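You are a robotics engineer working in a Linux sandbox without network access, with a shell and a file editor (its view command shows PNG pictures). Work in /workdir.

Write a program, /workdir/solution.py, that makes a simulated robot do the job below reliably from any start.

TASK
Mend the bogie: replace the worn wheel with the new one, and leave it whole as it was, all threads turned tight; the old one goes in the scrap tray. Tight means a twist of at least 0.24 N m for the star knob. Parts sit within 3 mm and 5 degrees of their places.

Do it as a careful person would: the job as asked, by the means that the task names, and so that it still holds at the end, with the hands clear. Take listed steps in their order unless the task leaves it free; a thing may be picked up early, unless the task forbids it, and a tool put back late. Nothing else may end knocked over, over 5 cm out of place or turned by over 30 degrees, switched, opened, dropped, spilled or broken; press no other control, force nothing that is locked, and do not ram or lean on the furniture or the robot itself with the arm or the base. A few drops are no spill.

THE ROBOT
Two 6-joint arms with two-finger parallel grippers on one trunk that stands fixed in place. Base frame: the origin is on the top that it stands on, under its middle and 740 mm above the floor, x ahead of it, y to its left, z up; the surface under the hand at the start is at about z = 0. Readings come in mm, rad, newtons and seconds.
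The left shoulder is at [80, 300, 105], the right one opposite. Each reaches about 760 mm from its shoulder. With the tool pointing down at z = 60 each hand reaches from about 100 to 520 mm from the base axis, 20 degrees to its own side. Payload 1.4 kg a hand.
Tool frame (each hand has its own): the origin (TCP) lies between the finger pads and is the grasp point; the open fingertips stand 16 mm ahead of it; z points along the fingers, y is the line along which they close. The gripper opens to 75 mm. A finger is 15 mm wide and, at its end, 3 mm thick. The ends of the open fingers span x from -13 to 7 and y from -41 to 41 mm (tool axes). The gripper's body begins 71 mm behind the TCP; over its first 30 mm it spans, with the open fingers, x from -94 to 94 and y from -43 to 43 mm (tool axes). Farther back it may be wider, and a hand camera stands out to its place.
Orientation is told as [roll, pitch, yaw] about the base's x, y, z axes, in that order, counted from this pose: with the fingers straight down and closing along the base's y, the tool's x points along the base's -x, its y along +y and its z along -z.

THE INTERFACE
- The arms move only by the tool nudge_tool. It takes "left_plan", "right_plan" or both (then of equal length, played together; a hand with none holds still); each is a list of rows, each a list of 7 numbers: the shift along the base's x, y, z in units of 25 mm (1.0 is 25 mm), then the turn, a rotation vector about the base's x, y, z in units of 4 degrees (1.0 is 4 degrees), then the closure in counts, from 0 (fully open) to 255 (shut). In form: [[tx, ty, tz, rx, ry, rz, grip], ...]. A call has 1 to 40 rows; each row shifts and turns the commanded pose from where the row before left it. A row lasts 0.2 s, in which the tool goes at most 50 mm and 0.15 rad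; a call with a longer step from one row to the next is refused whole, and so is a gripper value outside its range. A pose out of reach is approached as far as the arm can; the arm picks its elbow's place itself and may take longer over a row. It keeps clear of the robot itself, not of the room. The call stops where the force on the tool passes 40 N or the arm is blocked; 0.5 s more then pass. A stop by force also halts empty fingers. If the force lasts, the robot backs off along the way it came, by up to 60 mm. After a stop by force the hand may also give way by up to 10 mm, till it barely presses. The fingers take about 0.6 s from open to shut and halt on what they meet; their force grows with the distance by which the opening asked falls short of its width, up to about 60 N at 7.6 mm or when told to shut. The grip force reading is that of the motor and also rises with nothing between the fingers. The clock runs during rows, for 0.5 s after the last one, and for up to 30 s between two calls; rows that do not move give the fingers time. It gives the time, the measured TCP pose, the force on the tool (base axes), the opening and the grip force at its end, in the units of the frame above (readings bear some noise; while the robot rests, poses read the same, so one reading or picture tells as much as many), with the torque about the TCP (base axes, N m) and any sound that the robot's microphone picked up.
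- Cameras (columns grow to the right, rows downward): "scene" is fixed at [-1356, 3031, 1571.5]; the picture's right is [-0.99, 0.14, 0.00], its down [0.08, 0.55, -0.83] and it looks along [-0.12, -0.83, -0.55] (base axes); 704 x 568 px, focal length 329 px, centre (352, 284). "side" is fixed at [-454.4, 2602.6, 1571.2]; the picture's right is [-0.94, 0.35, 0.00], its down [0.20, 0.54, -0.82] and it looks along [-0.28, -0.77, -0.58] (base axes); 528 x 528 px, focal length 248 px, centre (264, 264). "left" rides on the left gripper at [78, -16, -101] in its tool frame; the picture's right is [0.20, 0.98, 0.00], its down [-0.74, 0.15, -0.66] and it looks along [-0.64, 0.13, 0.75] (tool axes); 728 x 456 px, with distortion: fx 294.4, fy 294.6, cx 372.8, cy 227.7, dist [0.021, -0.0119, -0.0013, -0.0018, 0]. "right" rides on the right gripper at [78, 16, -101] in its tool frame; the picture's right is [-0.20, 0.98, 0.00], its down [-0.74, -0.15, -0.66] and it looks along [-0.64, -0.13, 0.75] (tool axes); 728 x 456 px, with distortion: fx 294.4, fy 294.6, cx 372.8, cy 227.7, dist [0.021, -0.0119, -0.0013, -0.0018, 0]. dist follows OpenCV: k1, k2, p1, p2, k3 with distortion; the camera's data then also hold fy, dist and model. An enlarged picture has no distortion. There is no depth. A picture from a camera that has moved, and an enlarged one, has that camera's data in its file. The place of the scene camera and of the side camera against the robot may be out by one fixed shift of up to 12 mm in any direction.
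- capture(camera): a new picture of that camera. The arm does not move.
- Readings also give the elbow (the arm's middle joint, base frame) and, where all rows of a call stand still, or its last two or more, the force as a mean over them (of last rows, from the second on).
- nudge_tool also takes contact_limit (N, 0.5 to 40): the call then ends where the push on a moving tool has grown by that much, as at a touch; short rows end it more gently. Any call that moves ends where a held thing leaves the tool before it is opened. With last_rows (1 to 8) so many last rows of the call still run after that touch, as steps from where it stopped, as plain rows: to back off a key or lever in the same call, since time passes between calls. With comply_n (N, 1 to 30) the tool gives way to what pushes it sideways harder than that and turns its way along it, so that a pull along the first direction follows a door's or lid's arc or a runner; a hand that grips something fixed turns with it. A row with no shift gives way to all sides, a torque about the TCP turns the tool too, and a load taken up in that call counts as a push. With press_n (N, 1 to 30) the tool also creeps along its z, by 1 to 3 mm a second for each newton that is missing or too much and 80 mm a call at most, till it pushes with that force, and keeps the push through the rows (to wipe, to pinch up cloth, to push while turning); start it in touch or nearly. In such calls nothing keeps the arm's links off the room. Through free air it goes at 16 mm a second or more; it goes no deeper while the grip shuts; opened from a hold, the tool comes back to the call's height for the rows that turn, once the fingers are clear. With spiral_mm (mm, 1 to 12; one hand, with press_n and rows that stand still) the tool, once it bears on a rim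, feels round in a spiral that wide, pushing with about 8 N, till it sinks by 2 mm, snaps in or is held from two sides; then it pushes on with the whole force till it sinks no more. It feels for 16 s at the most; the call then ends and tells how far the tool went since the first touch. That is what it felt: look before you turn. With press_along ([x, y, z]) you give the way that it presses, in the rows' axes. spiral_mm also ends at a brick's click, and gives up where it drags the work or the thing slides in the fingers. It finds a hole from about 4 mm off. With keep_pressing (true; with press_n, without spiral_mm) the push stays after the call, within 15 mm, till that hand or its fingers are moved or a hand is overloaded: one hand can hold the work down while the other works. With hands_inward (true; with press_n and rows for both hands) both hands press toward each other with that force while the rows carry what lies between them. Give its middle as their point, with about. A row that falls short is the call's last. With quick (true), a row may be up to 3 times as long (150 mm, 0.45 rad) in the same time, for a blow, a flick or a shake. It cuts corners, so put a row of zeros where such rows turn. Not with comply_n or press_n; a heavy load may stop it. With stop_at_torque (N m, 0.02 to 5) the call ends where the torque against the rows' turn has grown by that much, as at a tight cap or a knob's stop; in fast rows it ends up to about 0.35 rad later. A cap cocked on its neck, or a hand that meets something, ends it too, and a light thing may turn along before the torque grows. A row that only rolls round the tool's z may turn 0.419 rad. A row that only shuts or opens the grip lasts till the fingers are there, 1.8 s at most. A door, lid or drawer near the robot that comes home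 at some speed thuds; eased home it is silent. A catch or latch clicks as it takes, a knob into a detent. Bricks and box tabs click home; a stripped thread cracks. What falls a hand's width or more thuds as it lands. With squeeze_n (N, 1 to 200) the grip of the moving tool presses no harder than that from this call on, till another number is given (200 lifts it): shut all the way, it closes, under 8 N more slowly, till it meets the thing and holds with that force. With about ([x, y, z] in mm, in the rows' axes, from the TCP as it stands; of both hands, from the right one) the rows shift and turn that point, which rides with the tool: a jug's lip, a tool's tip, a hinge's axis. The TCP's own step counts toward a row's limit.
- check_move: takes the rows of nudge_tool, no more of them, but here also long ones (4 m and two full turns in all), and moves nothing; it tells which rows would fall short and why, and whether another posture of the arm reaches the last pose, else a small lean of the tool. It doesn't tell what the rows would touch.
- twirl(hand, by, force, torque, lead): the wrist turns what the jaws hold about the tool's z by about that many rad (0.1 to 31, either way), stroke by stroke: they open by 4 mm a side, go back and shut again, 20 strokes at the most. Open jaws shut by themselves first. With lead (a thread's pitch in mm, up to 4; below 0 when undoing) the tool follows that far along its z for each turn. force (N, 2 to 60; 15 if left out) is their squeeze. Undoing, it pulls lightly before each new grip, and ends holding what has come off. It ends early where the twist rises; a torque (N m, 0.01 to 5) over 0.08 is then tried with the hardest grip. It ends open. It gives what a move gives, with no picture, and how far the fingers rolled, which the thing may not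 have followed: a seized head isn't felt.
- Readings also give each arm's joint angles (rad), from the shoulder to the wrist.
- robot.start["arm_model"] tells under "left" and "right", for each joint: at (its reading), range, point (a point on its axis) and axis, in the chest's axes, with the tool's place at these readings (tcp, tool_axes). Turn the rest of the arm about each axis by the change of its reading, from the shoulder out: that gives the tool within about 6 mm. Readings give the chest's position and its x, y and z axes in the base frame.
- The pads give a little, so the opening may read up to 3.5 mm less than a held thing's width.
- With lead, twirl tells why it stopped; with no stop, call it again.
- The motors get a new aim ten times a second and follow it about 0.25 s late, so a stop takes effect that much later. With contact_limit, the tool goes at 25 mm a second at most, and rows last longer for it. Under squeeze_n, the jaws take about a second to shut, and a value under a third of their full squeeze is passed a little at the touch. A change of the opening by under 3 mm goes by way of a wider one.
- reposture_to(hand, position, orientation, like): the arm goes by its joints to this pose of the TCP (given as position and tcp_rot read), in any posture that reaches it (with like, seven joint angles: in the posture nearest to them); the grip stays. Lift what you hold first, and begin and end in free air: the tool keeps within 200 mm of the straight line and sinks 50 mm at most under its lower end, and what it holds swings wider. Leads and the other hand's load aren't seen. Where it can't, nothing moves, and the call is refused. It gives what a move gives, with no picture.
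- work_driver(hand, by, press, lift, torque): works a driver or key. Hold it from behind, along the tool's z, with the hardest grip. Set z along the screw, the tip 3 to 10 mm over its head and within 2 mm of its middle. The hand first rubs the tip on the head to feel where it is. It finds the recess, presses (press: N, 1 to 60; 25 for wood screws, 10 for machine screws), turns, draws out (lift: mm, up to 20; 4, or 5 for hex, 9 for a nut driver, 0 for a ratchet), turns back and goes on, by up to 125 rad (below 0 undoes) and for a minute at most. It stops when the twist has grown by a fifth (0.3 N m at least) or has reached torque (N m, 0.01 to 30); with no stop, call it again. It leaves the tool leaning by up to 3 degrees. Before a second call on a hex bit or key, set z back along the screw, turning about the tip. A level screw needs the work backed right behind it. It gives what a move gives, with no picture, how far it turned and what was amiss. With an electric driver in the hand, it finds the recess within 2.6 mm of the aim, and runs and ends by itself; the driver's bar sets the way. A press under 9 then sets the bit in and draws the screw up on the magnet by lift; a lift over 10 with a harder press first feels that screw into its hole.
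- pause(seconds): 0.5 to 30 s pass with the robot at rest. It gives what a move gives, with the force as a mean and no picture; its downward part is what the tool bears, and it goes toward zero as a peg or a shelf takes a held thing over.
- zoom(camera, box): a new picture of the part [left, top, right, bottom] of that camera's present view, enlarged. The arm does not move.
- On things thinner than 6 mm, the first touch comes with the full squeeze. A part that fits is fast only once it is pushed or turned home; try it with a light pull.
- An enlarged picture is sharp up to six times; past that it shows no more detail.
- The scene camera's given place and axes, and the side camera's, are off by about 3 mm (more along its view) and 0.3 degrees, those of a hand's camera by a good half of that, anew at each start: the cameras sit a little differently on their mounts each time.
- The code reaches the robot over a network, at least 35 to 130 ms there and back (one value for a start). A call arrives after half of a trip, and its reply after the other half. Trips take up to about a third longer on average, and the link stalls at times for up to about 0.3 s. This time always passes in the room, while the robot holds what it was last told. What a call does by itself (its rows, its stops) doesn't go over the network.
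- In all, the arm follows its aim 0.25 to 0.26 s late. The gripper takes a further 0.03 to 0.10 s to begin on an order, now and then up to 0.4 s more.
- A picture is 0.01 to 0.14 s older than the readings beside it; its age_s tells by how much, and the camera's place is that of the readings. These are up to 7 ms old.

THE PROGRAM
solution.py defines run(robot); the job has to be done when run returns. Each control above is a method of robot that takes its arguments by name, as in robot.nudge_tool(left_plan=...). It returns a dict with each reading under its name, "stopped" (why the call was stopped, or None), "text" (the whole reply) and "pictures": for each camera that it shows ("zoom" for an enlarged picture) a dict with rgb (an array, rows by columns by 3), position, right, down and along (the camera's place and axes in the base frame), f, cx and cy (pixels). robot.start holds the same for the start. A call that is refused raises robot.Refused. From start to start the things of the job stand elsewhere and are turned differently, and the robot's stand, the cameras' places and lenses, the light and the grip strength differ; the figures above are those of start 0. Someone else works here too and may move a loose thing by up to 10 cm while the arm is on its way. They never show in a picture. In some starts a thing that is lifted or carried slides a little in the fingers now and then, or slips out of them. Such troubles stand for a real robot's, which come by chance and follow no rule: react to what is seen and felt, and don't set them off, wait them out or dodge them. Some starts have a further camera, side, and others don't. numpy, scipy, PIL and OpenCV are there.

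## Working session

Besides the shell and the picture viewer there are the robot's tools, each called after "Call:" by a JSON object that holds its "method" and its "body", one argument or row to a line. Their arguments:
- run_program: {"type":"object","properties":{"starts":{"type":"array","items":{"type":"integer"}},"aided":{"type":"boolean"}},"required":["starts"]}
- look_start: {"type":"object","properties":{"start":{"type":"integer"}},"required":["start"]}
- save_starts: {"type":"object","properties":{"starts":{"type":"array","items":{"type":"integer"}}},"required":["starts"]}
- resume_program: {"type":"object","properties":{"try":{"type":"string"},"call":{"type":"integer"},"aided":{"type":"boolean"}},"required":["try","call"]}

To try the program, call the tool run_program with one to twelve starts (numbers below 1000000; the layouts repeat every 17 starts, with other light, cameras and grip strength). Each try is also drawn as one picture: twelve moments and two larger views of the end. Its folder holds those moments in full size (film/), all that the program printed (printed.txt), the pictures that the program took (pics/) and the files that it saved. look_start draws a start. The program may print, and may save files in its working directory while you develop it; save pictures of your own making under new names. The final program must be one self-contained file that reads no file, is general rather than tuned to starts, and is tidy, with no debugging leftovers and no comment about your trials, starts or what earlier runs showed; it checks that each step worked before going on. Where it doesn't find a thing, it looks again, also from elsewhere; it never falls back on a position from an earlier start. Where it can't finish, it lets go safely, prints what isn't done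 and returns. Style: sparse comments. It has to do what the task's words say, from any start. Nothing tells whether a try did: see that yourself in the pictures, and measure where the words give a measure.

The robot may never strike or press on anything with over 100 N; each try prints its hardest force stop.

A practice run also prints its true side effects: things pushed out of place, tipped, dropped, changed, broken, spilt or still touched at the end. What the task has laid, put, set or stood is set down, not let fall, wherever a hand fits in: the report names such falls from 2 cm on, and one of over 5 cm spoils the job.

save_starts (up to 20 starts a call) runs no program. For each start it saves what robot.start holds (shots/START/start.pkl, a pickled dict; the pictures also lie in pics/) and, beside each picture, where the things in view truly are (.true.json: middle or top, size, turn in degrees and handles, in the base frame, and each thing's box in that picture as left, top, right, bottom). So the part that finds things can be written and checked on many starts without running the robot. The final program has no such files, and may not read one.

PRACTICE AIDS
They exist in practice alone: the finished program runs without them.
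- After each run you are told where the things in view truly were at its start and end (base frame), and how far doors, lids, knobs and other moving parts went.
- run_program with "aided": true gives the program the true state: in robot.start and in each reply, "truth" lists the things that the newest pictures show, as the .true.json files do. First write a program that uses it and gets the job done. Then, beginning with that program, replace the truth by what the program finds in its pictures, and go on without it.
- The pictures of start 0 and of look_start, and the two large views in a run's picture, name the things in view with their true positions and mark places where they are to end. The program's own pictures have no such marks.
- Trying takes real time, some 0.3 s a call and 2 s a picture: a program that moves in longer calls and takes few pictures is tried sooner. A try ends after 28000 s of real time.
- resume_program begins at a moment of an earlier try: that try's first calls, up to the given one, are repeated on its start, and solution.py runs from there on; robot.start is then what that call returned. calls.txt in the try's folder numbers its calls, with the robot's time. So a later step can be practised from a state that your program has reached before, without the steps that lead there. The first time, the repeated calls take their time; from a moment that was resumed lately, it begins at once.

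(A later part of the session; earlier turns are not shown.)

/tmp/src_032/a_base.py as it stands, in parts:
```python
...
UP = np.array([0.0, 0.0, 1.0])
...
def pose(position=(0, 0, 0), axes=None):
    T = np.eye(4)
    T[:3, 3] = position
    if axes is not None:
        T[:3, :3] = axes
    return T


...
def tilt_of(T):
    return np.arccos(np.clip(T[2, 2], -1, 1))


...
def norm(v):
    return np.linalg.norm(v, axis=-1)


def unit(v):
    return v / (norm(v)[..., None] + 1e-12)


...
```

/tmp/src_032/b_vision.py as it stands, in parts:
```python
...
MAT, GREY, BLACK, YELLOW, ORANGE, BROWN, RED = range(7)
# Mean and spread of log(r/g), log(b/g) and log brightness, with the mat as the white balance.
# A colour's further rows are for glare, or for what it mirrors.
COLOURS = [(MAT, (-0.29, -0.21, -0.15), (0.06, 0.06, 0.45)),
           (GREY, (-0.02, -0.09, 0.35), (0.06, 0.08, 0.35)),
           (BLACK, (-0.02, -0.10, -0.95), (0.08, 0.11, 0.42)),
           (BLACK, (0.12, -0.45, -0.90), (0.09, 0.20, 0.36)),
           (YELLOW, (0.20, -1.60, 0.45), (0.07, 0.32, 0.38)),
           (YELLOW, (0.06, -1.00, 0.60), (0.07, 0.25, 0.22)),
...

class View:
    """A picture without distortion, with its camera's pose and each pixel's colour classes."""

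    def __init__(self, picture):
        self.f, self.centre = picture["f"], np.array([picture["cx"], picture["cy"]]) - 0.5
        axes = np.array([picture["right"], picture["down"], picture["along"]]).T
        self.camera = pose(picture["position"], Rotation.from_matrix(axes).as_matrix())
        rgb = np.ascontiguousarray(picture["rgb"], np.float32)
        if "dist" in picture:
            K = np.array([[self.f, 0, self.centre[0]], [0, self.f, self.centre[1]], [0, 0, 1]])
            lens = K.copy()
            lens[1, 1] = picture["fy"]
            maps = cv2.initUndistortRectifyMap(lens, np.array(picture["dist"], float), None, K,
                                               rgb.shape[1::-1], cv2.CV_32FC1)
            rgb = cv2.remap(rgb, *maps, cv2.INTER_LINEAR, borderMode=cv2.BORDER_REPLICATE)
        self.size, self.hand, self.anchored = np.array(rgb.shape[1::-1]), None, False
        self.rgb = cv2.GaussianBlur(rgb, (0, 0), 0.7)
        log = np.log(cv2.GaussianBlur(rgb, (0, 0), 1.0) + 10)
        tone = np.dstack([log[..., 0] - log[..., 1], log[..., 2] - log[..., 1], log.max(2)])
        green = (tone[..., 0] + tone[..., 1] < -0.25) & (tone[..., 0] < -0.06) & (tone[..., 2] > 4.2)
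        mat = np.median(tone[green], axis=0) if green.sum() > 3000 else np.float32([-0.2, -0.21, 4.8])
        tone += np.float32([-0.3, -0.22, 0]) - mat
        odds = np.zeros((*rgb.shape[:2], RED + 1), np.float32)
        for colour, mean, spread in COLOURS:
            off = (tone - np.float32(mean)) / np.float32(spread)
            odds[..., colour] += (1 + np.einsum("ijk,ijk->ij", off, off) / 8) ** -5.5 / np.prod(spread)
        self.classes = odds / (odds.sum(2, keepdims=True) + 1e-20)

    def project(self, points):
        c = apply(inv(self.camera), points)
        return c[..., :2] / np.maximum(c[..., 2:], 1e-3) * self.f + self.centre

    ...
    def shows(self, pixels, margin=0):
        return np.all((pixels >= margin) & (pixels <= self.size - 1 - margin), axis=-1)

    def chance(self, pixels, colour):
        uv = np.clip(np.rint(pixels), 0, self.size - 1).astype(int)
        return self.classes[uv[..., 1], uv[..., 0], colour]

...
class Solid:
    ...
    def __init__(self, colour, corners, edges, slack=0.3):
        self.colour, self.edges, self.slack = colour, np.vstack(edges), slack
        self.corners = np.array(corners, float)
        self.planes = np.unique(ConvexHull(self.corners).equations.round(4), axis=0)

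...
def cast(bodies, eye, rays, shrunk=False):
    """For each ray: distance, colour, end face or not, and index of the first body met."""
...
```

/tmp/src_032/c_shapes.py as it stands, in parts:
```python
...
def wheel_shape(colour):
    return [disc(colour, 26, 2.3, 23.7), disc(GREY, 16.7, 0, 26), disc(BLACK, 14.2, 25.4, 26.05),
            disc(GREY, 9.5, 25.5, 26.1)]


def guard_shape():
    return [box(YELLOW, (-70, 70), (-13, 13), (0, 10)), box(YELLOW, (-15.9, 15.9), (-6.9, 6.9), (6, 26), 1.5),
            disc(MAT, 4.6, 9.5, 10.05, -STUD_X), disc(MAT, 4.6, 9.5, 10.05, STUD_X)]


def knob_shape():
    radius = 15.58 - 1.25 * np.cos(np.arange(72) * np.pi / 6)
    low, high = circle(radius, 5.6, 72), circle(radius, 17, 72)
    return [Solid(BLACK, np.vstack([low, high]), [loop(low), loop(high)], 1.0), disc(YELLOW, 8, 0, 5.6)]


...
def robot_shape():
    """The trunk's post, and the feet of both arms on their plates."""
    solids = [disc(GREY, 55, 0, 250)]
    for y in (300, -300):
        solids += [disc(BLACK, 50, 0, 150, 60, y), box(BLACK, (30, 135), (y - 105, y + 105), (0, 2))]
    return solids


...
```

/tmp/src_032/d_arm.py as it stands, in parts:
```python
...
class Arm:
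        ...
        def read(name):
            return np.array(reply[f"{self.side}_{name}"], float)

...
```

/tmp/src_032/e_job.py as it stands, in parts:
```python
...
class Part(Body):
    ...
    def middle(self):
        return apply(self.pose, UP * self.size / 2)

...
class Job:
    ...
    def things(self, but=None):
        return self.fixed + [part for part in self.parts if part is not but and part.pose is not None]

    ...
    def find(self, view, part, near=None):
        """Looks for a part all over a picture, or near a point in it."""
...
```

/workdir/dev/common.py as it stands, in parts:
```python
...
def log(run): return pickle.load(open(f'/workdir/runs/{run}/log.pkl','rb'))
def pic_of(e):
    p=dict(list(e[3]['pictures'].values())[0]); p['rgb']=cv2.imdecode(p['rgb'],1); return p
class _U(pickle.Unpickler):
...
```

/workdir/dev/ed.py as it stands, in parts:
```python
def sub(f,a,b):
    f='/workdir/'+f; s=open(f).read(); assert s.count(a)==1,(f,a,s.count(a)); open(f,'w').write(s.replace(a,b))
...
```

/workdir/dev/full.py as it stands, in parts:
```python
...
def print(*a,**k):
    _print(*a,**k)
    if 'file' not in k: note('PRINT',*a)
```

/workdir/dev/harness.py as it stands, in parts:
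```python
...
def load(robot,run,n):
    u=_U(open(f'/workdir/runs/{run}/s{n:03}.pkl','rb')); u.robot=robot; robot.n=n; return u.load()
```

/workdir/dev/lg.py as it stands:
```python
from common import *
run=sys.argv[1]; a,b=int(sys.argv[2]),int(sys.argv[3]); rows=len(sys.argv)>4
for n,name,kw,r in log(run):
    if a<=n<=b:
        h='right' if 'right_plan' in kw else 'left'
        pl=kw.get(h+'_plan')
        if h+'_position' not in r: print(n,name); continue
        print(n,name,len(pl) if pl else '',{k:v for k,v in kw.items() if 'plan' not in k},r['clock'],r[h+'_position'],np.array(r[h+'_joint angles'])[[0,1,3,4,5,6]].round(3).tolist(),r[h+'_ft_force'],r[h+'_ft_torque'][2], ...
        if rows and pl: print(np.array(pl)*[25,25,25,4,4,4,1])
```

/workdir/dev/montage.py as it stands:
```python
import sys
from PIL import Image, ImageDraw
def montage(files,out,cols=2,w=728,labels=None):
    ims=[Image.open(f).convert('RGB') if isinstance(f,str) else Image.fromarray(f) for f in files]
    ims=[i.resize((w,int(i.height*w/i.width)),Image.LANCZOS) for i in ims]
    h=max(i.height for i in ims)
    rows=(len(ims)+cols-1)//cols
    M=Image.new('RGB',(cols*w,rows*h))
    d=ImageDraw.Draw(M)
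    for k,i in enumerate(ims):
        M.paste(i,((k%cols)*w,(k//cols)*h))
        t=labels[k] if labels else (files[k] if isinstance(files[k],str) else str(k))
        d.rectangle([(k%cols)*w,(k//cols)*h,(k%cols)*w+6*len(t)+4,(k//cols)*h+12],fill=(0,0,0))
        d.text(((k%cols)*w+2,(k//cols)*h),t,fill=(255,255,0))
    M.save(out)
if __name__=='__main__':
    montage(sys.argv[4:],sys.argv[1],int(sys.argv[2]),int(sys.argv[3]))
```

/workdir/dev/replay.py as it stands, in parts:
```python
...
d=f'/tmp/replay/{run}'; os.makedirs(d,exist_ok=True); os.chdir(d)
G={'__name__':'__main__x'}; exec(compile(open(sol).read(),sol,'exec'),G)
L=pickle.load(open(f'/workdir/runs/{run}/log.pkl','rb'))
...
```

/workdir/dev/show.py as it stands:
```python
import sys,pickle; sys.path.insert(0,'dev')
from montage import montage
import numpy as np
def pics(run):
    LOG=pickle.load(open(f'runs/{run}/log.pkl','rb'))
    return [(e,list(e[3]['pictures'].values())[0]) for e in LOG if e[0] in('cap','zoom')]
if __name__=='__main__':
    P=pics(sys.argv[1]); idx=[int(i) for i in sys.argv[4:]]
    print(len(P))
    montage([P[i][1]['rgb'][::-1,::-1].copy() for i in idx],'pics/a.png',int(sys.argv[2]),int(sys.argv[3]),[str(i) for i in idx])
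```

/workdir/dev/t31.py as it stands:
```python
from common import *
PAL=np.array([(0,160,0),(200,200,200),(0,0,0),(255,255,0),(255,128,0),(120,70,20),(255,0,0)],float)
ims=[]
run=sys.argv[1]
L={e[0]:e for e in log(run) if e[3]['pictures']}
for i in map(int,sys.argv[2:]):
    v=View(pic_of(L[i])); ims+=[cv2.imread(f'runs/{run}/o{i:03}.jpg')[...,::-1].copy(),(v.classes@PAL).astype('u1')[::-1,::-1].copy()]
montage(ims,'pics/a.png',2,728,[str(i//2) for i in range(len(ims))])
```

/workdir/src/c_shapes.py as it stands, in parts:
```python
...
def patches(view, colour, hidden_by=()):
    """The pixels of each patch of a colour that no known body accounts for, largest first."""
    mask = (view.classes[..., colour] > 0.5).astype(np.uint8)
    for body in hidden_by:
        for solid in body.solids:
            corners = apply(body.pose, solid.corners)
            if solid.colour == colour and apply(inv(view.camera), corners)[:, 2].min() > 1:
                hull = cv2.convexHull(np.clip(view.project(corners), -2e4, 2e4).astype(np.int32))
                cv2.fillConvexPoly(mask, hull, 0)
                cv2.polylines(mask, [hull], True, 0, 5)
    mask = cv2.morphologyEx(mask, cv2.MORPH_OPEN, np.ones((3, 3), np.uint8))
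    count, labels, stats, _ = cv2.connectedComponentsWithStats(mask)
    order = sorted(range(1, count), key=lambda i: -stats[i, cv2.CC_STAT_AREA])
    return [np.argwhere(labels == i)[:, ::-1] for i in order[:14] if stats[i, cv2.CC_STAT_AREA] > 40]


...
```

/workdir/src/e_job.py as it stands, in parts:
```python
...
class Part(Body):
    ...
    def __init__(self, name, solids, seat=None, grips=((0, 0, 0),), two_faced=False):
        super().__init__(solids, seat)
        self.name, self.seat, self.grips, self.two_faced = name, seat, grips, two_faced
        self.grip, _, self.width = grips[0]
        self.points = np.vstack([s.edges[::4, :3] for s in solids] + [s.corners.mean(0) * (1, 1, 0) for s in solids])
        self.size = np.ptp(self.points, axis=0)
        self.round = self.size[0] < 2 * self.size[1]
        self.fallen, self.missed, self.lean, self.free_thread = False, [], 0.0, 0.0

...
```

```bash
cd /workdir; top -bn1 | head -12; ls /tmp/replay/*| head -40; tail -n 3 /tmp/replay_*.txt; awk '$1>=575 && $1<=590' runs/031_start52/trace.txt | cut -c1-200
```

```text
top - 03:46:00 up  6:37,  0 users,  load average: 1.70, 0.70, 0.99
Tasks: 86 total, 3 running, 83 sleep, 0 d-sleep, 0 stopped, 0 zombie
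%Cpu(s): 95.5 us,  4.5 sy,  0.0 ni,  0.0 id,  0.0 wa,  0.0 hi,  0.0 si,  0.0 st 
MiB Mem :   3984.7 total,   2805.9 free,    601.2 used,    831.8 buff/cache     
MiB Swap:      0.0 total,      0.0 free,      0.0 used.   3383.5 avail Mem 

  PID USER      PR  NI    VIRT    RES    SHR S  %CPU  %MEM     TIME+ COMMAND
 7850 agent     20   0  521024 147492  51604 R  97.8   3.6   1:07.54 python3.13
 7993 agent     20   0  557016 182528  50284 R  97.8   4.5   0:00.88 python3.13
    1 root      10 -10   66096  13956   9976 S   0.0   0.3   2:06.29 process_a+
    2 root      20   0       0      0      0 S   0.0   0.0   0:00.01 kthreadd
    3 root      20   0       0      0      0 S   0.0   0.0   0:00.00 pool_work+
/tmp/replay/032_start55:
approach_078_guard.pkl
approach_092_wornwheel.pkl
approach_108_newwheel.pkl
approach_137_guard.pkl
approach_152_guard.pkl
approach_180_guard.pkl
approach_205_guard.pkl
approach_242_guard.pkl
approach_261_guard.pkl
clear_hand_147_.pkl
clear_hand_148_.pkl
clear_hand_178_.pkl
clear_hand_179_.pkl
clear_hand_200_.pkl
clear_hand_201_.pkl
clear_hand_240_.pkl
clear_hand_241_.pkl
clear_hand_256_.pkl
clear_hand_257_.pkl
examine_149_guard.pkl
examine_202_guard.pkl
examine_258_guard.pkl
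find_012_newwheel.pkl
find_012_scraptray.pkl
find_014_scraptray.pkl
find_016_scraptray.pkl
find_149_guard.pkl
find_152_guard.pkl
find_180_guard.pkl
find_202_guard.pkl
find_205_guard.pkl
find_242_guard.pkl
find_258_guard.pkl
find_261_guard.pkl
free_spot_042_.pkl
free_spot_072_.pkl
free_spot_086_.pkl
free_spot_278_.pkl
grasp_078_guard.pkl
==> /tmp/replay_032_start55.txt <==

==> /tmp/replay_032_start56.txt <==
Trying again: the left hand can't get to where the guard is or has to go.
FAILED the left hand can't get to where the guard is or has to go 116
real 70 cpu 67

==> /tmp/replay_032_start57.txt <==
584   settle True 1 [ 1.4 -0.6 -0.2  0.1 -0.9  0.4]
585 PRINT   [585] stopped in row 17 (left hand): the held thing left the tool
585 PRINT Trying again: the fingers have lost the right knob.
587 look l True 0.75 [-0.6  0.6 -0.1  0.1  0.   0.1]
587   find right knob True (0.8, 0.95, 3) [263.  197.8  61.6] yaw 11.1 tilt 0.1 [([259.0, 202.0, 70.0], -110.0, 0)] 111
589 look l True 0.94 [ 0.9 -0.4 -0.2 -0.  -0.2 -0.2]
589   confirm right knob True (0.81, 0.95, 3) [263.2 198.7  61.2] yaw 11.4 tilt 0.4 [([259.0, 202.0, 70.0], -110.0, 0)]
```

```bash
cd /workdir; cut -c1-160 runs/031_start52/printed.txt | tail -12; awk '$1>=560 && $1<=600' runs/031_start52/trace.txt | cut -c1-200 | tail -30;  python3 dev/lg.py 031_start52 578 586
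```

```text
Trying again: the fingers don't get round the worn wheel.
DROPPED worn wheel 165 [266. 246. 117.] 0.81
Trying again: the worn wheel isn't in the fingers.
Trying again: a place is out of the arm's reach.
  [192] right : row 18 (row 18: the arm would meet the other arm; short by 13.0 mm and 0.017 rad)
Trying again: the arm was stopped on its way.
  [585] stopped in row 17 (left hand): the held thing left the tool
Trying again: the fingers have lost the right knob.
  [823] stopped in row 17 (left hand): the held thing left the tool
Trying again: the fingers have lost the left knob.
done
real 1793 cpu 120
584   settle True 1 [ 1.4 -0.6 -0.2  0.1 -0.9  0.4]
585 PRINT   [585] stopped in row 17 (left hand): the held thing left the tool
585 PRINT Trying again: the fingers have lost the right knob.
587 look l True 0.75 [-0.6  0.6 -0.1  0.1  0.   0.1]
587   find right knob True (0.8, 0.95, 3) [263.  197.8  61.6] yaw 11.1 tilt 0.1 [([259.0, 202.0, 70.0], -110.0, 0)] 111
589 look l True 0.94 [ 0.9 -0.4 -0.2 -0.  -0.2 -0.2]
589   confirm right knob True (0.81, 0.95, 3) [263.2 198.7  61.2] yaw 11.4 tilt 0.4 [([259.0, 202.0, 70.0], -110.0, 0)]
591 turn False 954.1 over 0.0 spin 1.29 [-5.  -9.3  0.2 -2.6  2.4  0. ] [1.9 0.6 1.1] -0.73 31.8 [([259.0, 202.0, 70.0], -110.0, 0)]
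597 look l True 0.72 [-0.  -0.3  0.3 -0.2 -0.  -0.1]
597   confirm right knob True (0.74, 0.84, 3) [263.4 198.6  60.7] yaw 11.1 tilt 0.2 [([259.0, 202.0, 70.0], -110.0, 0)]
597 STEP screw the left knob tight
599 look l True 0.88 [-0.4 -0.3  0.1  0.1  0.   0.3]
599   confirm left knob True (0.76, 0.85, 3) [260.4 294.3  68.9] yaw -17.4 tilt 1.4 [([259.0, 298.0, 78.0], -79.0, 0)]
578 nudge_tool 1 {} 928.9 [256.5, 201.2, 84.2] [0.627, -0.14, 2.112, 1.187, 1.525, -1.321] [-0.5, -2.8, 1.1] 0.05 32.1 
579 nudge_tool 1 {} 929.6 [256.5, 201.3, 84.2] [0.63, -0.157, 2.126, 1.19, 1.525, -1.421] [-0.1, -1.8, 2.1] 0.06 32.1 
580 nudge_tool 1 {} 930.4 [256.5, 201.2, 84.1] [0.632, -0.173, 2.14, 1.194, 1.525, -1.515] [0.2, -1.5, 2.7] 0.06 32.1 
581 nudge_tool 1 {} 931.1 [256.6, 201.3, 84.2] [0.634, -0.192, 2.154, 1.197, 1.529, -1.62] [0.9, -1.3, 2.5] 0.09 32.1 
582 nudge_tool 1 {} 931.9 [256.8, 201.5, 84.2] [0.634, -0.206, 2.166, 1.203, 1.531, -1.717] [0.0, -1.4, 1.9] 0.02 32.1 
583 nudge_tool 19 {'quick': True} 936.5 [260.9, 200.0, 88.3] [0.26, -0.274, 2.213, 1.183, 1.546, 1.953] [-0.2, 0.8, 2.0] -0.09 51.1 
584 nudge_tool 1 {} 937.2 [261.7, 199.4, 88.5] [0.26, -0.274, 2.211, 1.173, 1.546, 1.908] [1.7, 0.3, 0.2] 0.04 51.1 
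585 nudge_tool 17 {'quick': True, 'stop_at_torque': 0.25} 941.5 [264.5, 223.0, 90.3] [0.611, -0.288, 2.222, 1.164, 1.635, -1.71] [-1.6, 2.4, -1.6] -0.01 0.0 stopped in row 17 (left hand): the held thing left the tool; the commanded pose is now the measured one
586 nudge_tool 5 {} 943.3 [266.0, 221.1, 115.7] [0.616, -0.284, 2.119, 1.255, 1.639, -1.644] [1.0, 1.6, -2.0] -0.06 48.0 
```

```bash
cd /workdir; export OMP_NUM_THREADS=1; f(){ awk "\$1>=$2 && \$1<=$3" runs/032_start$1/trace.txt | grep -v ' look \|line_up\|turn ' | cut -c1-200; }; f 70 120 160; f 59 226 260; f 56 107 116; cat > dev/sh2.py <<'EOF'
from common import *
ims=[];names=[]
for a in sys.argv[3:]:
    run,idx=a.split(':'); L={e[0]:e for e in log(run) if e[3]['pictures']}
    for i in idx.split(','): ims.append(pic_of(L[int(i)])['rgb'][::-1,::-1].copy()); names.append(run[-2:]+':'+i)
montage(ims,'pics/a.png',int(sys.argv[1]),int(sys.argv[2]),names)
EOF
python3 dev/sh2.py 3 500 032_start70:130,132,134 032_start59:228,231 032_start56:109,112 032_start61:112,115
```

```text
124   confirm worn wheel True (0.4, 0.63, 1) [349.5  92.4  85.8] yaw 173.3 tilt 0.9 [([349.0, 93.0, 99.0], -180.0, 1)]
128 PRINT DROPPED worn wheel 128 [652.  87.  54.] 0
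128 PRINT Trying again: the worn wheel isn't in the fingers.
130   find worn wheel False (0.31, 0.63, 16) [651.8  87.1   1.1] yaw -170.6 tilt 3.7 [([681.0, 90.0, 17.0], -15.0, 180)] 40
132   find worn wheel False (0.0, 0.0, 2) [651.8  87.1   1.1] yaw -170.6 tilt 3.7 [([681.0, 90.0, 17.0], -15.0, 180)] 41
134   find worn wheel False (0.0, 0.0, 2) [651.8  87.1   1.1] yaw -170.6 tilt 3.7 [([681.0, 90.0, 17.0], -15.0, 180)] 42
136   find worn wheel False (0.01, 0.07, 2) [651.8  87.1   1.1] yaw -170.6 tilt 3.7 [([681.0, 90.0, 17.0], -15.0, 180)] 43
138   find worn wheel False (0.0, 0.0, 2) [651.8  87.1   1.1] yaw -170.6 tilt 3.7 [([681.0, 90.0, 17.0], -15.0, 180)] 43
140   find worn wheel False (0.0, 0.0, 30) [651.8  87.1   1.1] yaw -170.6 tilt 3.7 [([681.0, 90.0, 17.0], -15.0, 180)] 44
142   find worn wheel False (0.0, 0.0, 16) [651.8  87.1   1.1] yaw -170.6 tilt 3.7 [([681.0, 90.0, 17.0], -15.0, 180)] 45
144   find worn wheel False (0.0, 0.0, 2) [651.8  87.1   1.1] yaw -170.6 tilt 3.7 [([681.0, 90.0, 17.0], -15.0, 180)] 46
146   find worn wheel False (0.0, 0.0, 16) [651.8  87.1   1.1] yaw -170.6 tilt 3.7 [([681.0, 90.0, 17.0], -15.0, 180)] 47
148   find worn wheel False (0.01, 0.05, 2) [651.8  87.1   1.1] yaw -170.6 tilt 3.7 [([681.0, 90.0, 17.0], -15.0, 180)] 47
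150   find worn wheel False (0.0, 0.0, 16) [651.8  87.1   1.1] yaw -170.6 tilt 3.7 [([681.0, 90.0, 17.0], -15.0, 180)] 49
152   find worn wheel True (0.46, 0.91, 16) [685.8  87.3   1.3] yaw -17.6 tilt 1.1 [([681.0, 90.0, 17.0], -15.0, 180)] 52
155   find worn wheel False (0.34, 0.63, 16) [685.8  87.3   1.3] yaw -17.6 tilt 1.1 [([681.0, 90.0, 17.0], -15.0, 180)] 55
158   find worn wheel False (0.25, 0.63, 30) [685.8  87.3   1.3] yaw -17.6 tilt 1.1 [([681.0, 90.0, 17.0], -15.0, 180)] 61
226 PRINT DROPPED guard 226 [357. 137.  90.] 0
226 PRINT Trying again: the guard isn't in the fingers.
228   find guard True (0.8, 1.0, 14) [320.8 171.    1.5] yaw -143.2 tilt 4.6 [([323.0, 170.0, 13.0], -142.0, 0)] 91
231   find guard True (0.88, 0.98, 14) [316.9 173.5  25.8] yaw 36.1 tilt 170.9 [([323.0, 170.0, 13.0], -142.0, 0)] 95
234   confirm guard True (0.84, 0.95, 1) [320.4 171.5  10.2] yaw 36.9 tilt 173.3 [([323.0, 170.0, 13.0], -142.0, 0)]
237   confirm guard True (0.8, 0.89, 1) [319.8 172.7  13.4] yaw 36.8 tilt 173.4 [([323.0, 170.0, 13.0], -142.0, 0)]
241   settle True 1 [ 0.5 -0.3  2.  -0.2  0.   0.2]
244   settle True 1 [-1.8  0.4 -2.3 -0.   0.2 -0.1]
247   settle True 1 [-0.5  1.4 -2.7  0.2  0.3  0.1]
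248 PRINT Trying again: the fingers don't get round the guard.
250   find guard True (0.92, 0.99, 3) [333.1 172.   25.1] yaw 39.4 tilt 173.1 [([334.0, 165.0, 13.0], -139.0, 0)] 98
250 PRINT Trying again: the left hand can't get to where the guard is or has to go.
251   find guard True (0.71, 0.88, 3) [335.7 173.2  25.1] yaw 39.4 tilt 173.0 [([334.0, 165.0, 13.0], -139.0, 0)] 99
251 PRINT Trying again: the left hand can't get to where the guard is or has to go.
252   find guard True (0.69, 0.85, 3) [336.2 173.4  25. ] yaw 39.4 tilt 172.8 [([334.0, 165.0, 13.0], -139.0, 0)] 100
252 PRINT Trying again: the left hand can't get to where the guard is or has to go.
253   find guard True (0.87, 0.97, 3) [333.1 171.6  25. ] yaw 39.4 tilt 172.8 [([334.0, 165.0, 13.0], -139.0, 0)] 101
253 PRINT FAILED the left hand can't get to where the guard is or has to go 253
253 PRINT real 871 cpu 101
107 PRINT DROPPED guard 107 [237.  85.  91.] 0
107 PRINT Trying again: the guard isn't in the fingers.
109   find guard True (0.96, 0.98, 28) [195.2 129.4  17.1] yaw 66.7 tilt 109.7 [([205.0, 124.0, 11.0], -111.0, 111)] 62
112   find guard True (0.97, 0.99, 16) [195.3 129.4  15.9] yaw 69.3 tilt 109.7 [([205.0, 124.0, 11.0], -111.0, 111)] 66
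112 PRINT Trying again: the left hand can't get to where the guard is or has to go.
113   find guard True (0.97, 0.99, 5) [195.3 129.5  15.9] yaw 69.5 tilt 109.7 [([205.0, 124.0, 11.0], -111.0, 111)] 67
113 PRINT Trying again: the left hand can't get to where the guard is or has to go.
114   find guard True (0.97, 0.99, 5) [195.4 129.4  15.9] yaw 69.4 tilt 109.7 [([205.0, 124.0, 11.0], -111.0, 111)] 69
114 PRINT Trying again: the left hand can't get to where the guard is or has to go.
115   find guard True (0.97, 0.99, 5) [195.4 129.4  15.8] yaw 69.2 tilt 109.7 [([205.0, 124.0, 11.0], -111.0, 111)] 70
115 PRINT Trying again: the left hand can't get to where the guard is or has to go.
116   find guard True (0.97, 0.99, 5) [195.4 129.4  15.9] yaw 69.2 tilt 109.7 [([205.0, 124.0, 11.0], -111.0, 111)] 72
116 PRINT FAILED the left hand can't get to where the guard is or has to go 116
116 PRINT real 568 cpu 72
```

View /workdir/pics/a.png

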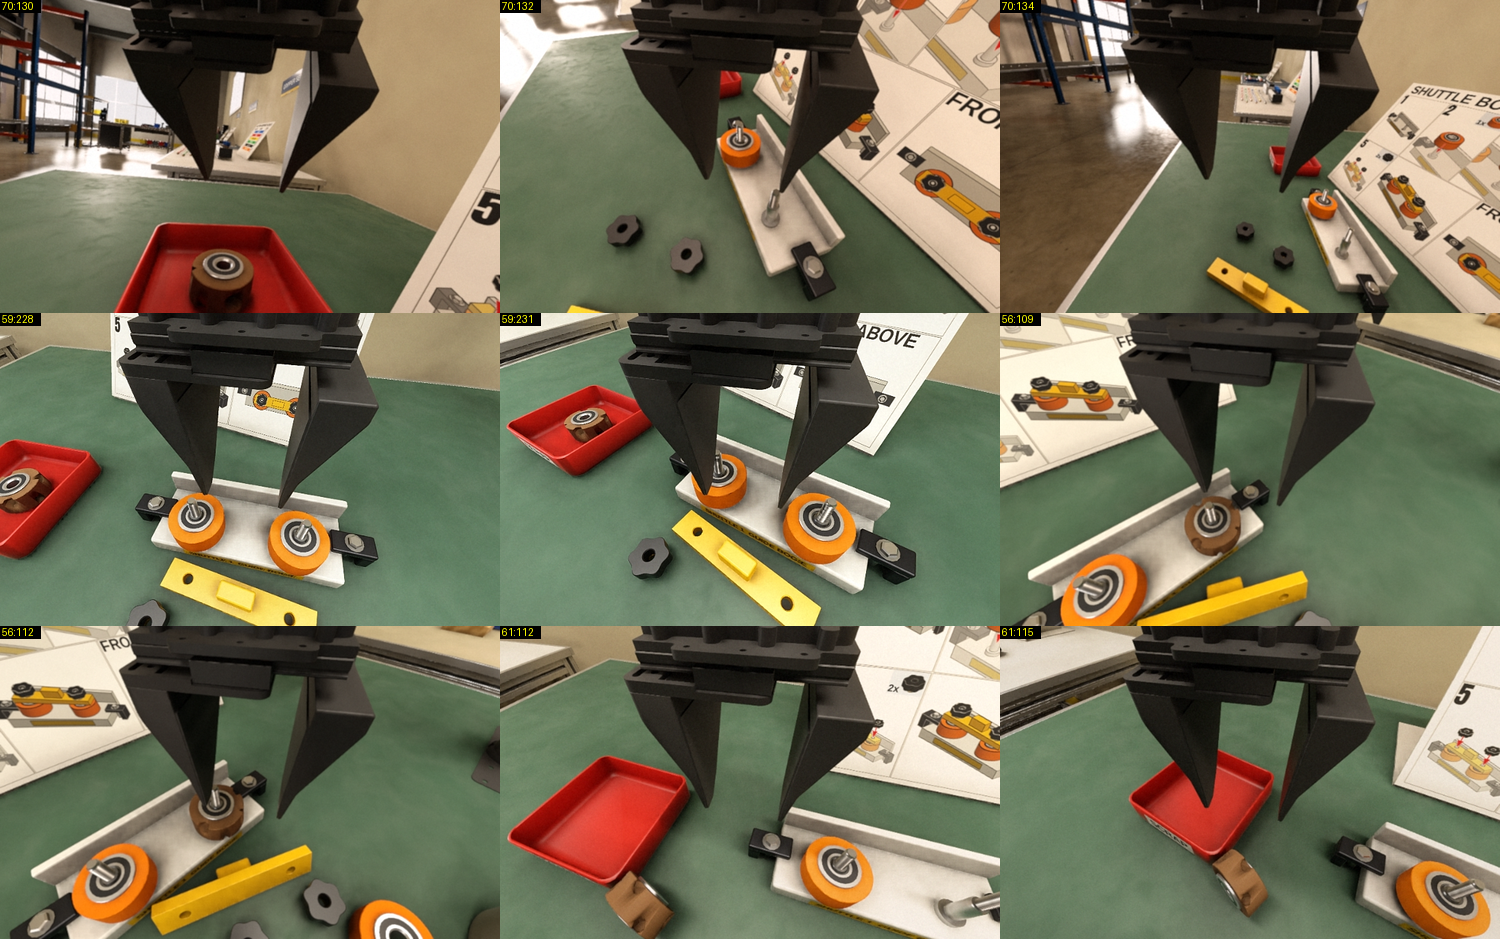

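```bash
cd /workdir; export OMP_NUM_THREADS=1
cat > dev/t37.py <<'EOF'
from common import *
def tone(rgb):
    rgb=np.float32(rgb); log=np.log(cv2.GaussianBlur(rgb,(0,0),1.0)+10)
    t=np.dstack([log[...,0]-log[...,1],log[...,2]-log[...,1],log.max(2)])
    green=(t[...,0]+t[...,1]<-0.25)&(t[...,0]<-0.06)&(t[...,2]>4.2)
    return t+np.float32([-0.3,-0.22,0])-np.median(t[green],axis=0)
L={e[0]:e for e in log('032_start70') if e[3]['pictures']}
for n,pts in {130:[(200,270),(245,272),(222,285),(205,297),(222,303),(243,298),(196,285),(170,290),(185,300),(265,300),(280,280),(220,235),(150,270)],132:[(680,245),(695,262),(615,225)]}.items():
    t=tone(pic_of(L[n])['rgb'][::-1,::-1].copy())
    for x,y in pts: print(n,x,y,t[int(y*1.456),int(x*1.456)])
EOF
python3 dev/t37.py; python3 dev/t31.py 032_start70 130 155; ls /tmp/replay
```

```text
130 200 270 [ 0.26 -0.44  0.17]
130 245 272 [ 0.25 -0.42  0.07]
130 222 285 [ 0.25 -0.45  0.12]
130 205 297 [ 0.84 -0.07 -0.99]
130 222 303 [ 0.79 -0.19 -0.8 ]
130 243 298 [ 0.64 -0.2  -0.99]
130 196 285 [ 0.73 -0.34 -0.74]
130 170 290 [ 1.   -0.13  0.52]
130 185 300 [ 1.09 -0.12  0.34]
130 265 300 [ 1.3  -0.21  0.5 ]
130 280 280 [ 1.21 -0.12  0.37]
130 220 235 [ 1.57 -0.14  0.05]
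130 150 270 [ 1.52 -0.06 -0.3 ]
032_start55
032_start56
032_start57
032_start59Traceback (most recent call last):
  File "/workdir/dev/t37.py", line 10, in <module>
    for x,y in pts: print(n,x,y,t[int(y*1.456),int(x*1.456)])
                                ~^^^^^^^^^^^^^^^^^^^^^^^^^^^
IndexError: index 990 is out of bounds for axis 1 with size 728
```

View /workdir/pics/a.png

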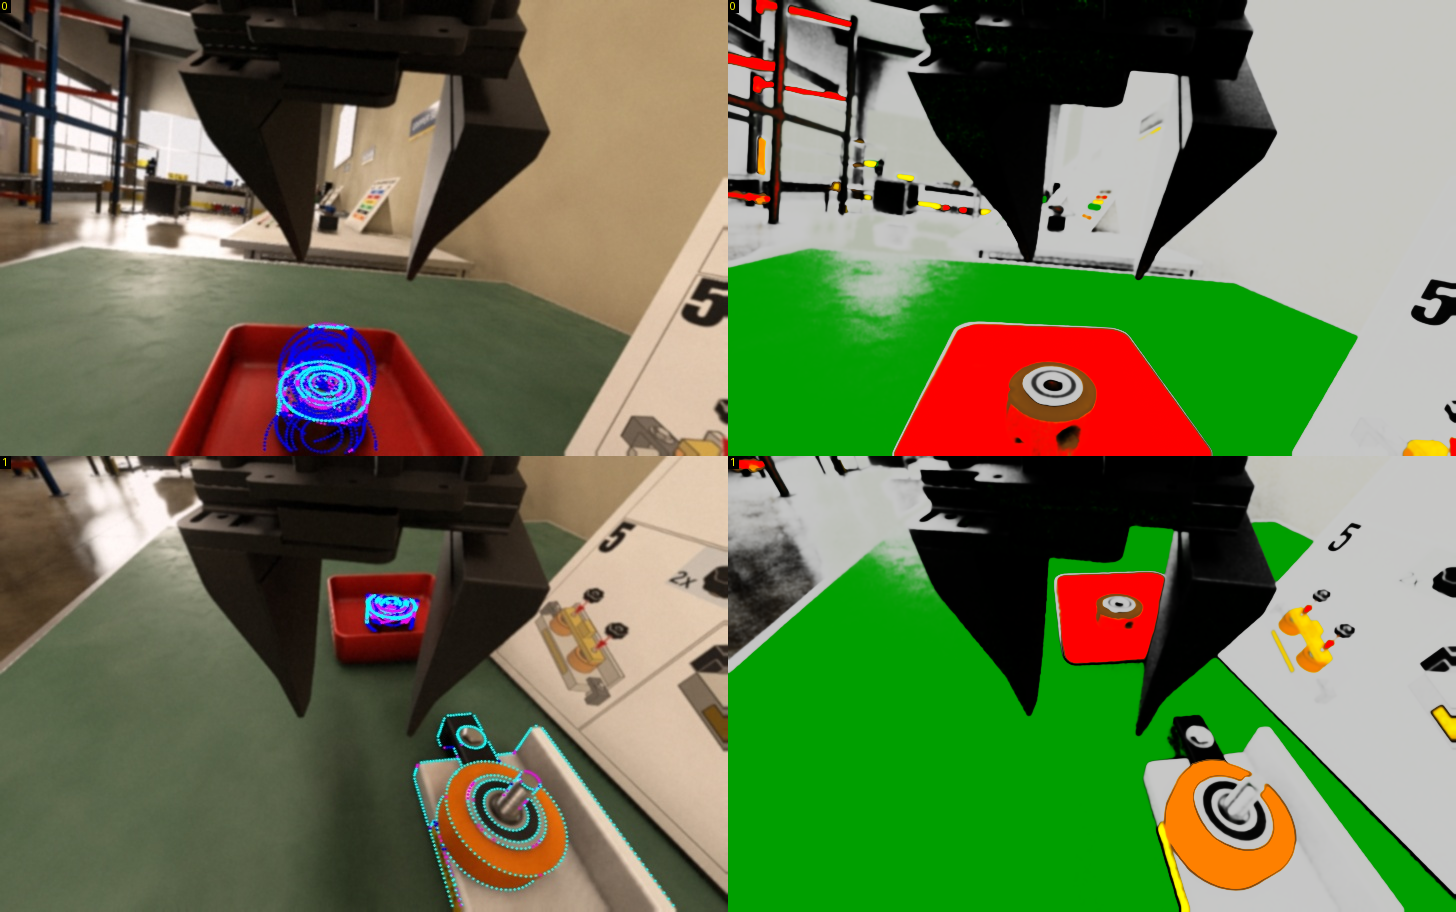

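```bash
cd /workdir; export OMP_NUM_THREADS=1; cat > dev/t38.py <<'EOF'
# evaluate find on the replay snapshots
from common import *
from collections import Counter
def snap(f):
    job,args,truth=_U(open(f,'rb')).load(); return job,args,truth
from common import _U
import common
GR={'wheel':WHEEL_GRIPS,'guard':GUARD_GRIPS,'knob':KNOB_GRIPS} if 'WHEEL_GRIPS' in globals() else None
def up(job):
    job.trunk.solids=robot_shape()
    for p in job.parts:
        k=p.name.split()[-1]
        if k=='tray' or not GR: continue
        d={a:getattr(p,a) for a in ('pose','fallen','missed','lean','free_thread')}
        p.__init__(p.name,knob_shape() if k=='knob' else guard_shape() if k=='guard' else wheel_shape(p.solids[0].colour),p.seat,GR[k],k=='wheel'); p.__dict__.update(d)
    return job
if __name__=='__main__':
  _b=common.best_fit; SC=[0]
  def bf(*a): r=_b(*a); SC[0]=r[1]; return r
  common.best_fit=bf
  C=Counter()
  for run in sys.argv[1:]:
    run,_,only=run.partition(':')
    L={e[0]:e for e in log(run) if e[3]['pictures']}
    for f in sorted(glob.glob(f'/tmp/replay/{run}/find_*.pkl')):
        n=int(f.split('_')[-2])
        if only and str(n) not in only.split(','): continue
        job,args,truth=snap(f); up(job); part=args[1]
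        if part is job.tray: continue
        v=View(pic_of(L[n])); v.camera,v.hand=args[0][1:]
        t0=time.process_time(); ok=job.find(v,*args[1:]); dt=time.process_time()-t0
        ts=[t for t in L[n][3]['truth'] if 'centre' in t and part.name.split()[-1] in t['name']]
        ts=[t for t in ts if all(norm(np.array(t['centre'])[:2]-o.xy)>22 or abs(t['centre'][2]-o.pose[2,3]-10)>15 for o in job.things(part)[1:])]
        vis=[t for t in ts if v.shows(v.project(np.array(t['centre'])),25) and cast([v.hand]+job.things(part),v.camera[:3,3],unit(np.array([t['centre']])+UP*6-v.camera[:3,3]))[0][0]>norm(t['centre']-v.camera[:3,3])-15]
        if ok:
            t=min(ts,key=lambda t:norm(t['centre']-part.middle),default=None)
            tl=np.degrees(tilt_of(part.pose))
            if t is None or norm(t['centre']-part.middle)>40: res='FALSE'
            else: res='good' if min(abs(tl-t['tilt']),abs(180-tl-t['tilt']) if part.two_faced else 999)<15 else 'WRONG'
        else: res='miss' if vis else 'none'; t=vis[0] if vis else None; tl=0
        if res=='miss' and not part.fallen and t['tilt']>15: res='none'
        C[res]+=1
        if res not in('good','none') or only: print(run[-2:],n,part.name,'fallen' if part.fallen else '',res,round(SC[0],2),part.middle.round(),round(tl),t and (t['centre'],t['tilt']),round(dt,1),flush=True)
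  print(C)
EOF
cat > /tmp/e.py <<'EOF'
import sys; sys.path.insert(0,'/workdir/dev')
from ed import *
s=open('/workdir/src/b_vision.py').read()
a=s.index("# Mean and spread"); b=s.index("class View")
s=s[:a]+'''# The colours that a tone may stand for, and the mean and spread of its log(r/g), log(b/g) and log brightness,
# with the mat as the white balance. A colour's further rows are for glare, or for what it mirrors.
TONES = [([MAT], (-0.29, -0.21, -0.15), (0.06, 0.06, 0.45)),
         ([GREY], (-0.02, -0.09, 0.35), (0.06, 0.08, 0.35)),
         ([BLACK], (-0.02, -0.10, -0.95), (0.08, 0.11, 0.42)),
         ([BLACK], (0.12, -0.45, -0.90), (0.09, 0.20, 0.36)),
         ([BLACK, GREY], (-0.04, -0.07, -0.20), (0.06, 0.06, 0.17)),
         ([YELLOW], (0.20, -1.60, 0.45), (0.07, 0.32, 0.38)),
         ([YELLOW], (0.06, -1.00, 0.60), (0.07, 0.25, 0.22)),
         ([ORANGE], (0.60, -1.42, 0.50), (0.11, 0.30, 0.40)),
         ([ORANGE], (0.34, -1.05, 0.65), (0.07, 0.18, 0.22)),
         ([ORANGE], (0.19, -0.66, 0.64), (0.06, 0.14, 0.20)),
         ([BROWN], (0.27, -0.44, -0.20), (0.06, 0.09, 0.40)),
         ([BROWN], (0.68, -0.24, -0.80), (0.15, 0.13, 0.33)),
         ([RED], (1.25, -0.20, 0.40), (0.33, 0.12, 0.40))]


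'''+s[b:]
open('/workdir/src/b_vision.py','w').write(s)
sub(V,'''        odds = np.zeros((*rgb.shape[:2], RED + 1), np.float32)
        for colour, mean, spread in COLOURS:
            off = (tone - np.float32(mean)) / np.float32(spread)
            odds[..., colour] += (1 + np.einsum("ijk,ijk->ij", off, off) / 8) ** -5.5 / np.prod(spread)
        self.classes = odds / (odds.sum(2, keepdims=True) + 1e-20)
''','''        odds, total = np.zeros((RED + 1, *rgb.shape[:2]), np.float32), 1e-20
        for colours, mean, spread in TONES:
            off = (tone - np.float32(mean)) / np.float32(spread)
            density = (1 + np.einsum("ijk,ijk->ij", off, off) / 8) ** -5.5 / np.prod(np.float32(spread))
            odds[colours] += density
            total = total + density
        self.classes = odds / total
''')
sub(V,"self.classes[uv[..., 1], uv[..., 0], colour]","self.classes[colour, uv[..., 1], uv[..., 0]]")
sub(S,"view.classes[..., colour]","view.classes[colour]")
EOF
ls /tmp/replay
```

```text
032_start55
032_start56
032_start57
032_start59
```

```bash
for i in $(seq 56); do pgrep -f replay.py >/dev/null || break; sleep 10; done; ls /tmp/replay
```

```text
032_start55
032_start56
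032_start57
032_start59
032_start60
032_start61
032_start62
032_start63
032_start64
032_start65
```

```bash
for i in $(seq 56); do pgrep -f 'dev/repla[y].py' >/dev/null || break; sleep 10; done; ls /tmp/replay; tail -qn1 /tmp/replay_*.txt
```

```text
032_start55
032_start56
032_start57
032_start59
032_start60
032_start61
032_start62
032_start63
032_start64
032_start65
032_start66
032_start70
real 84 cpu 79
real 70 cpu 67
real 208 cpu 203
real 100 cpu 97
real 477 cpu 471
real 43 cpu 43
real 245 cpu 241
real 104 cpu 103
real 116 cpu 115
real 286 cpu 282
real 241 cpu 237
real 86 cpu 86
```

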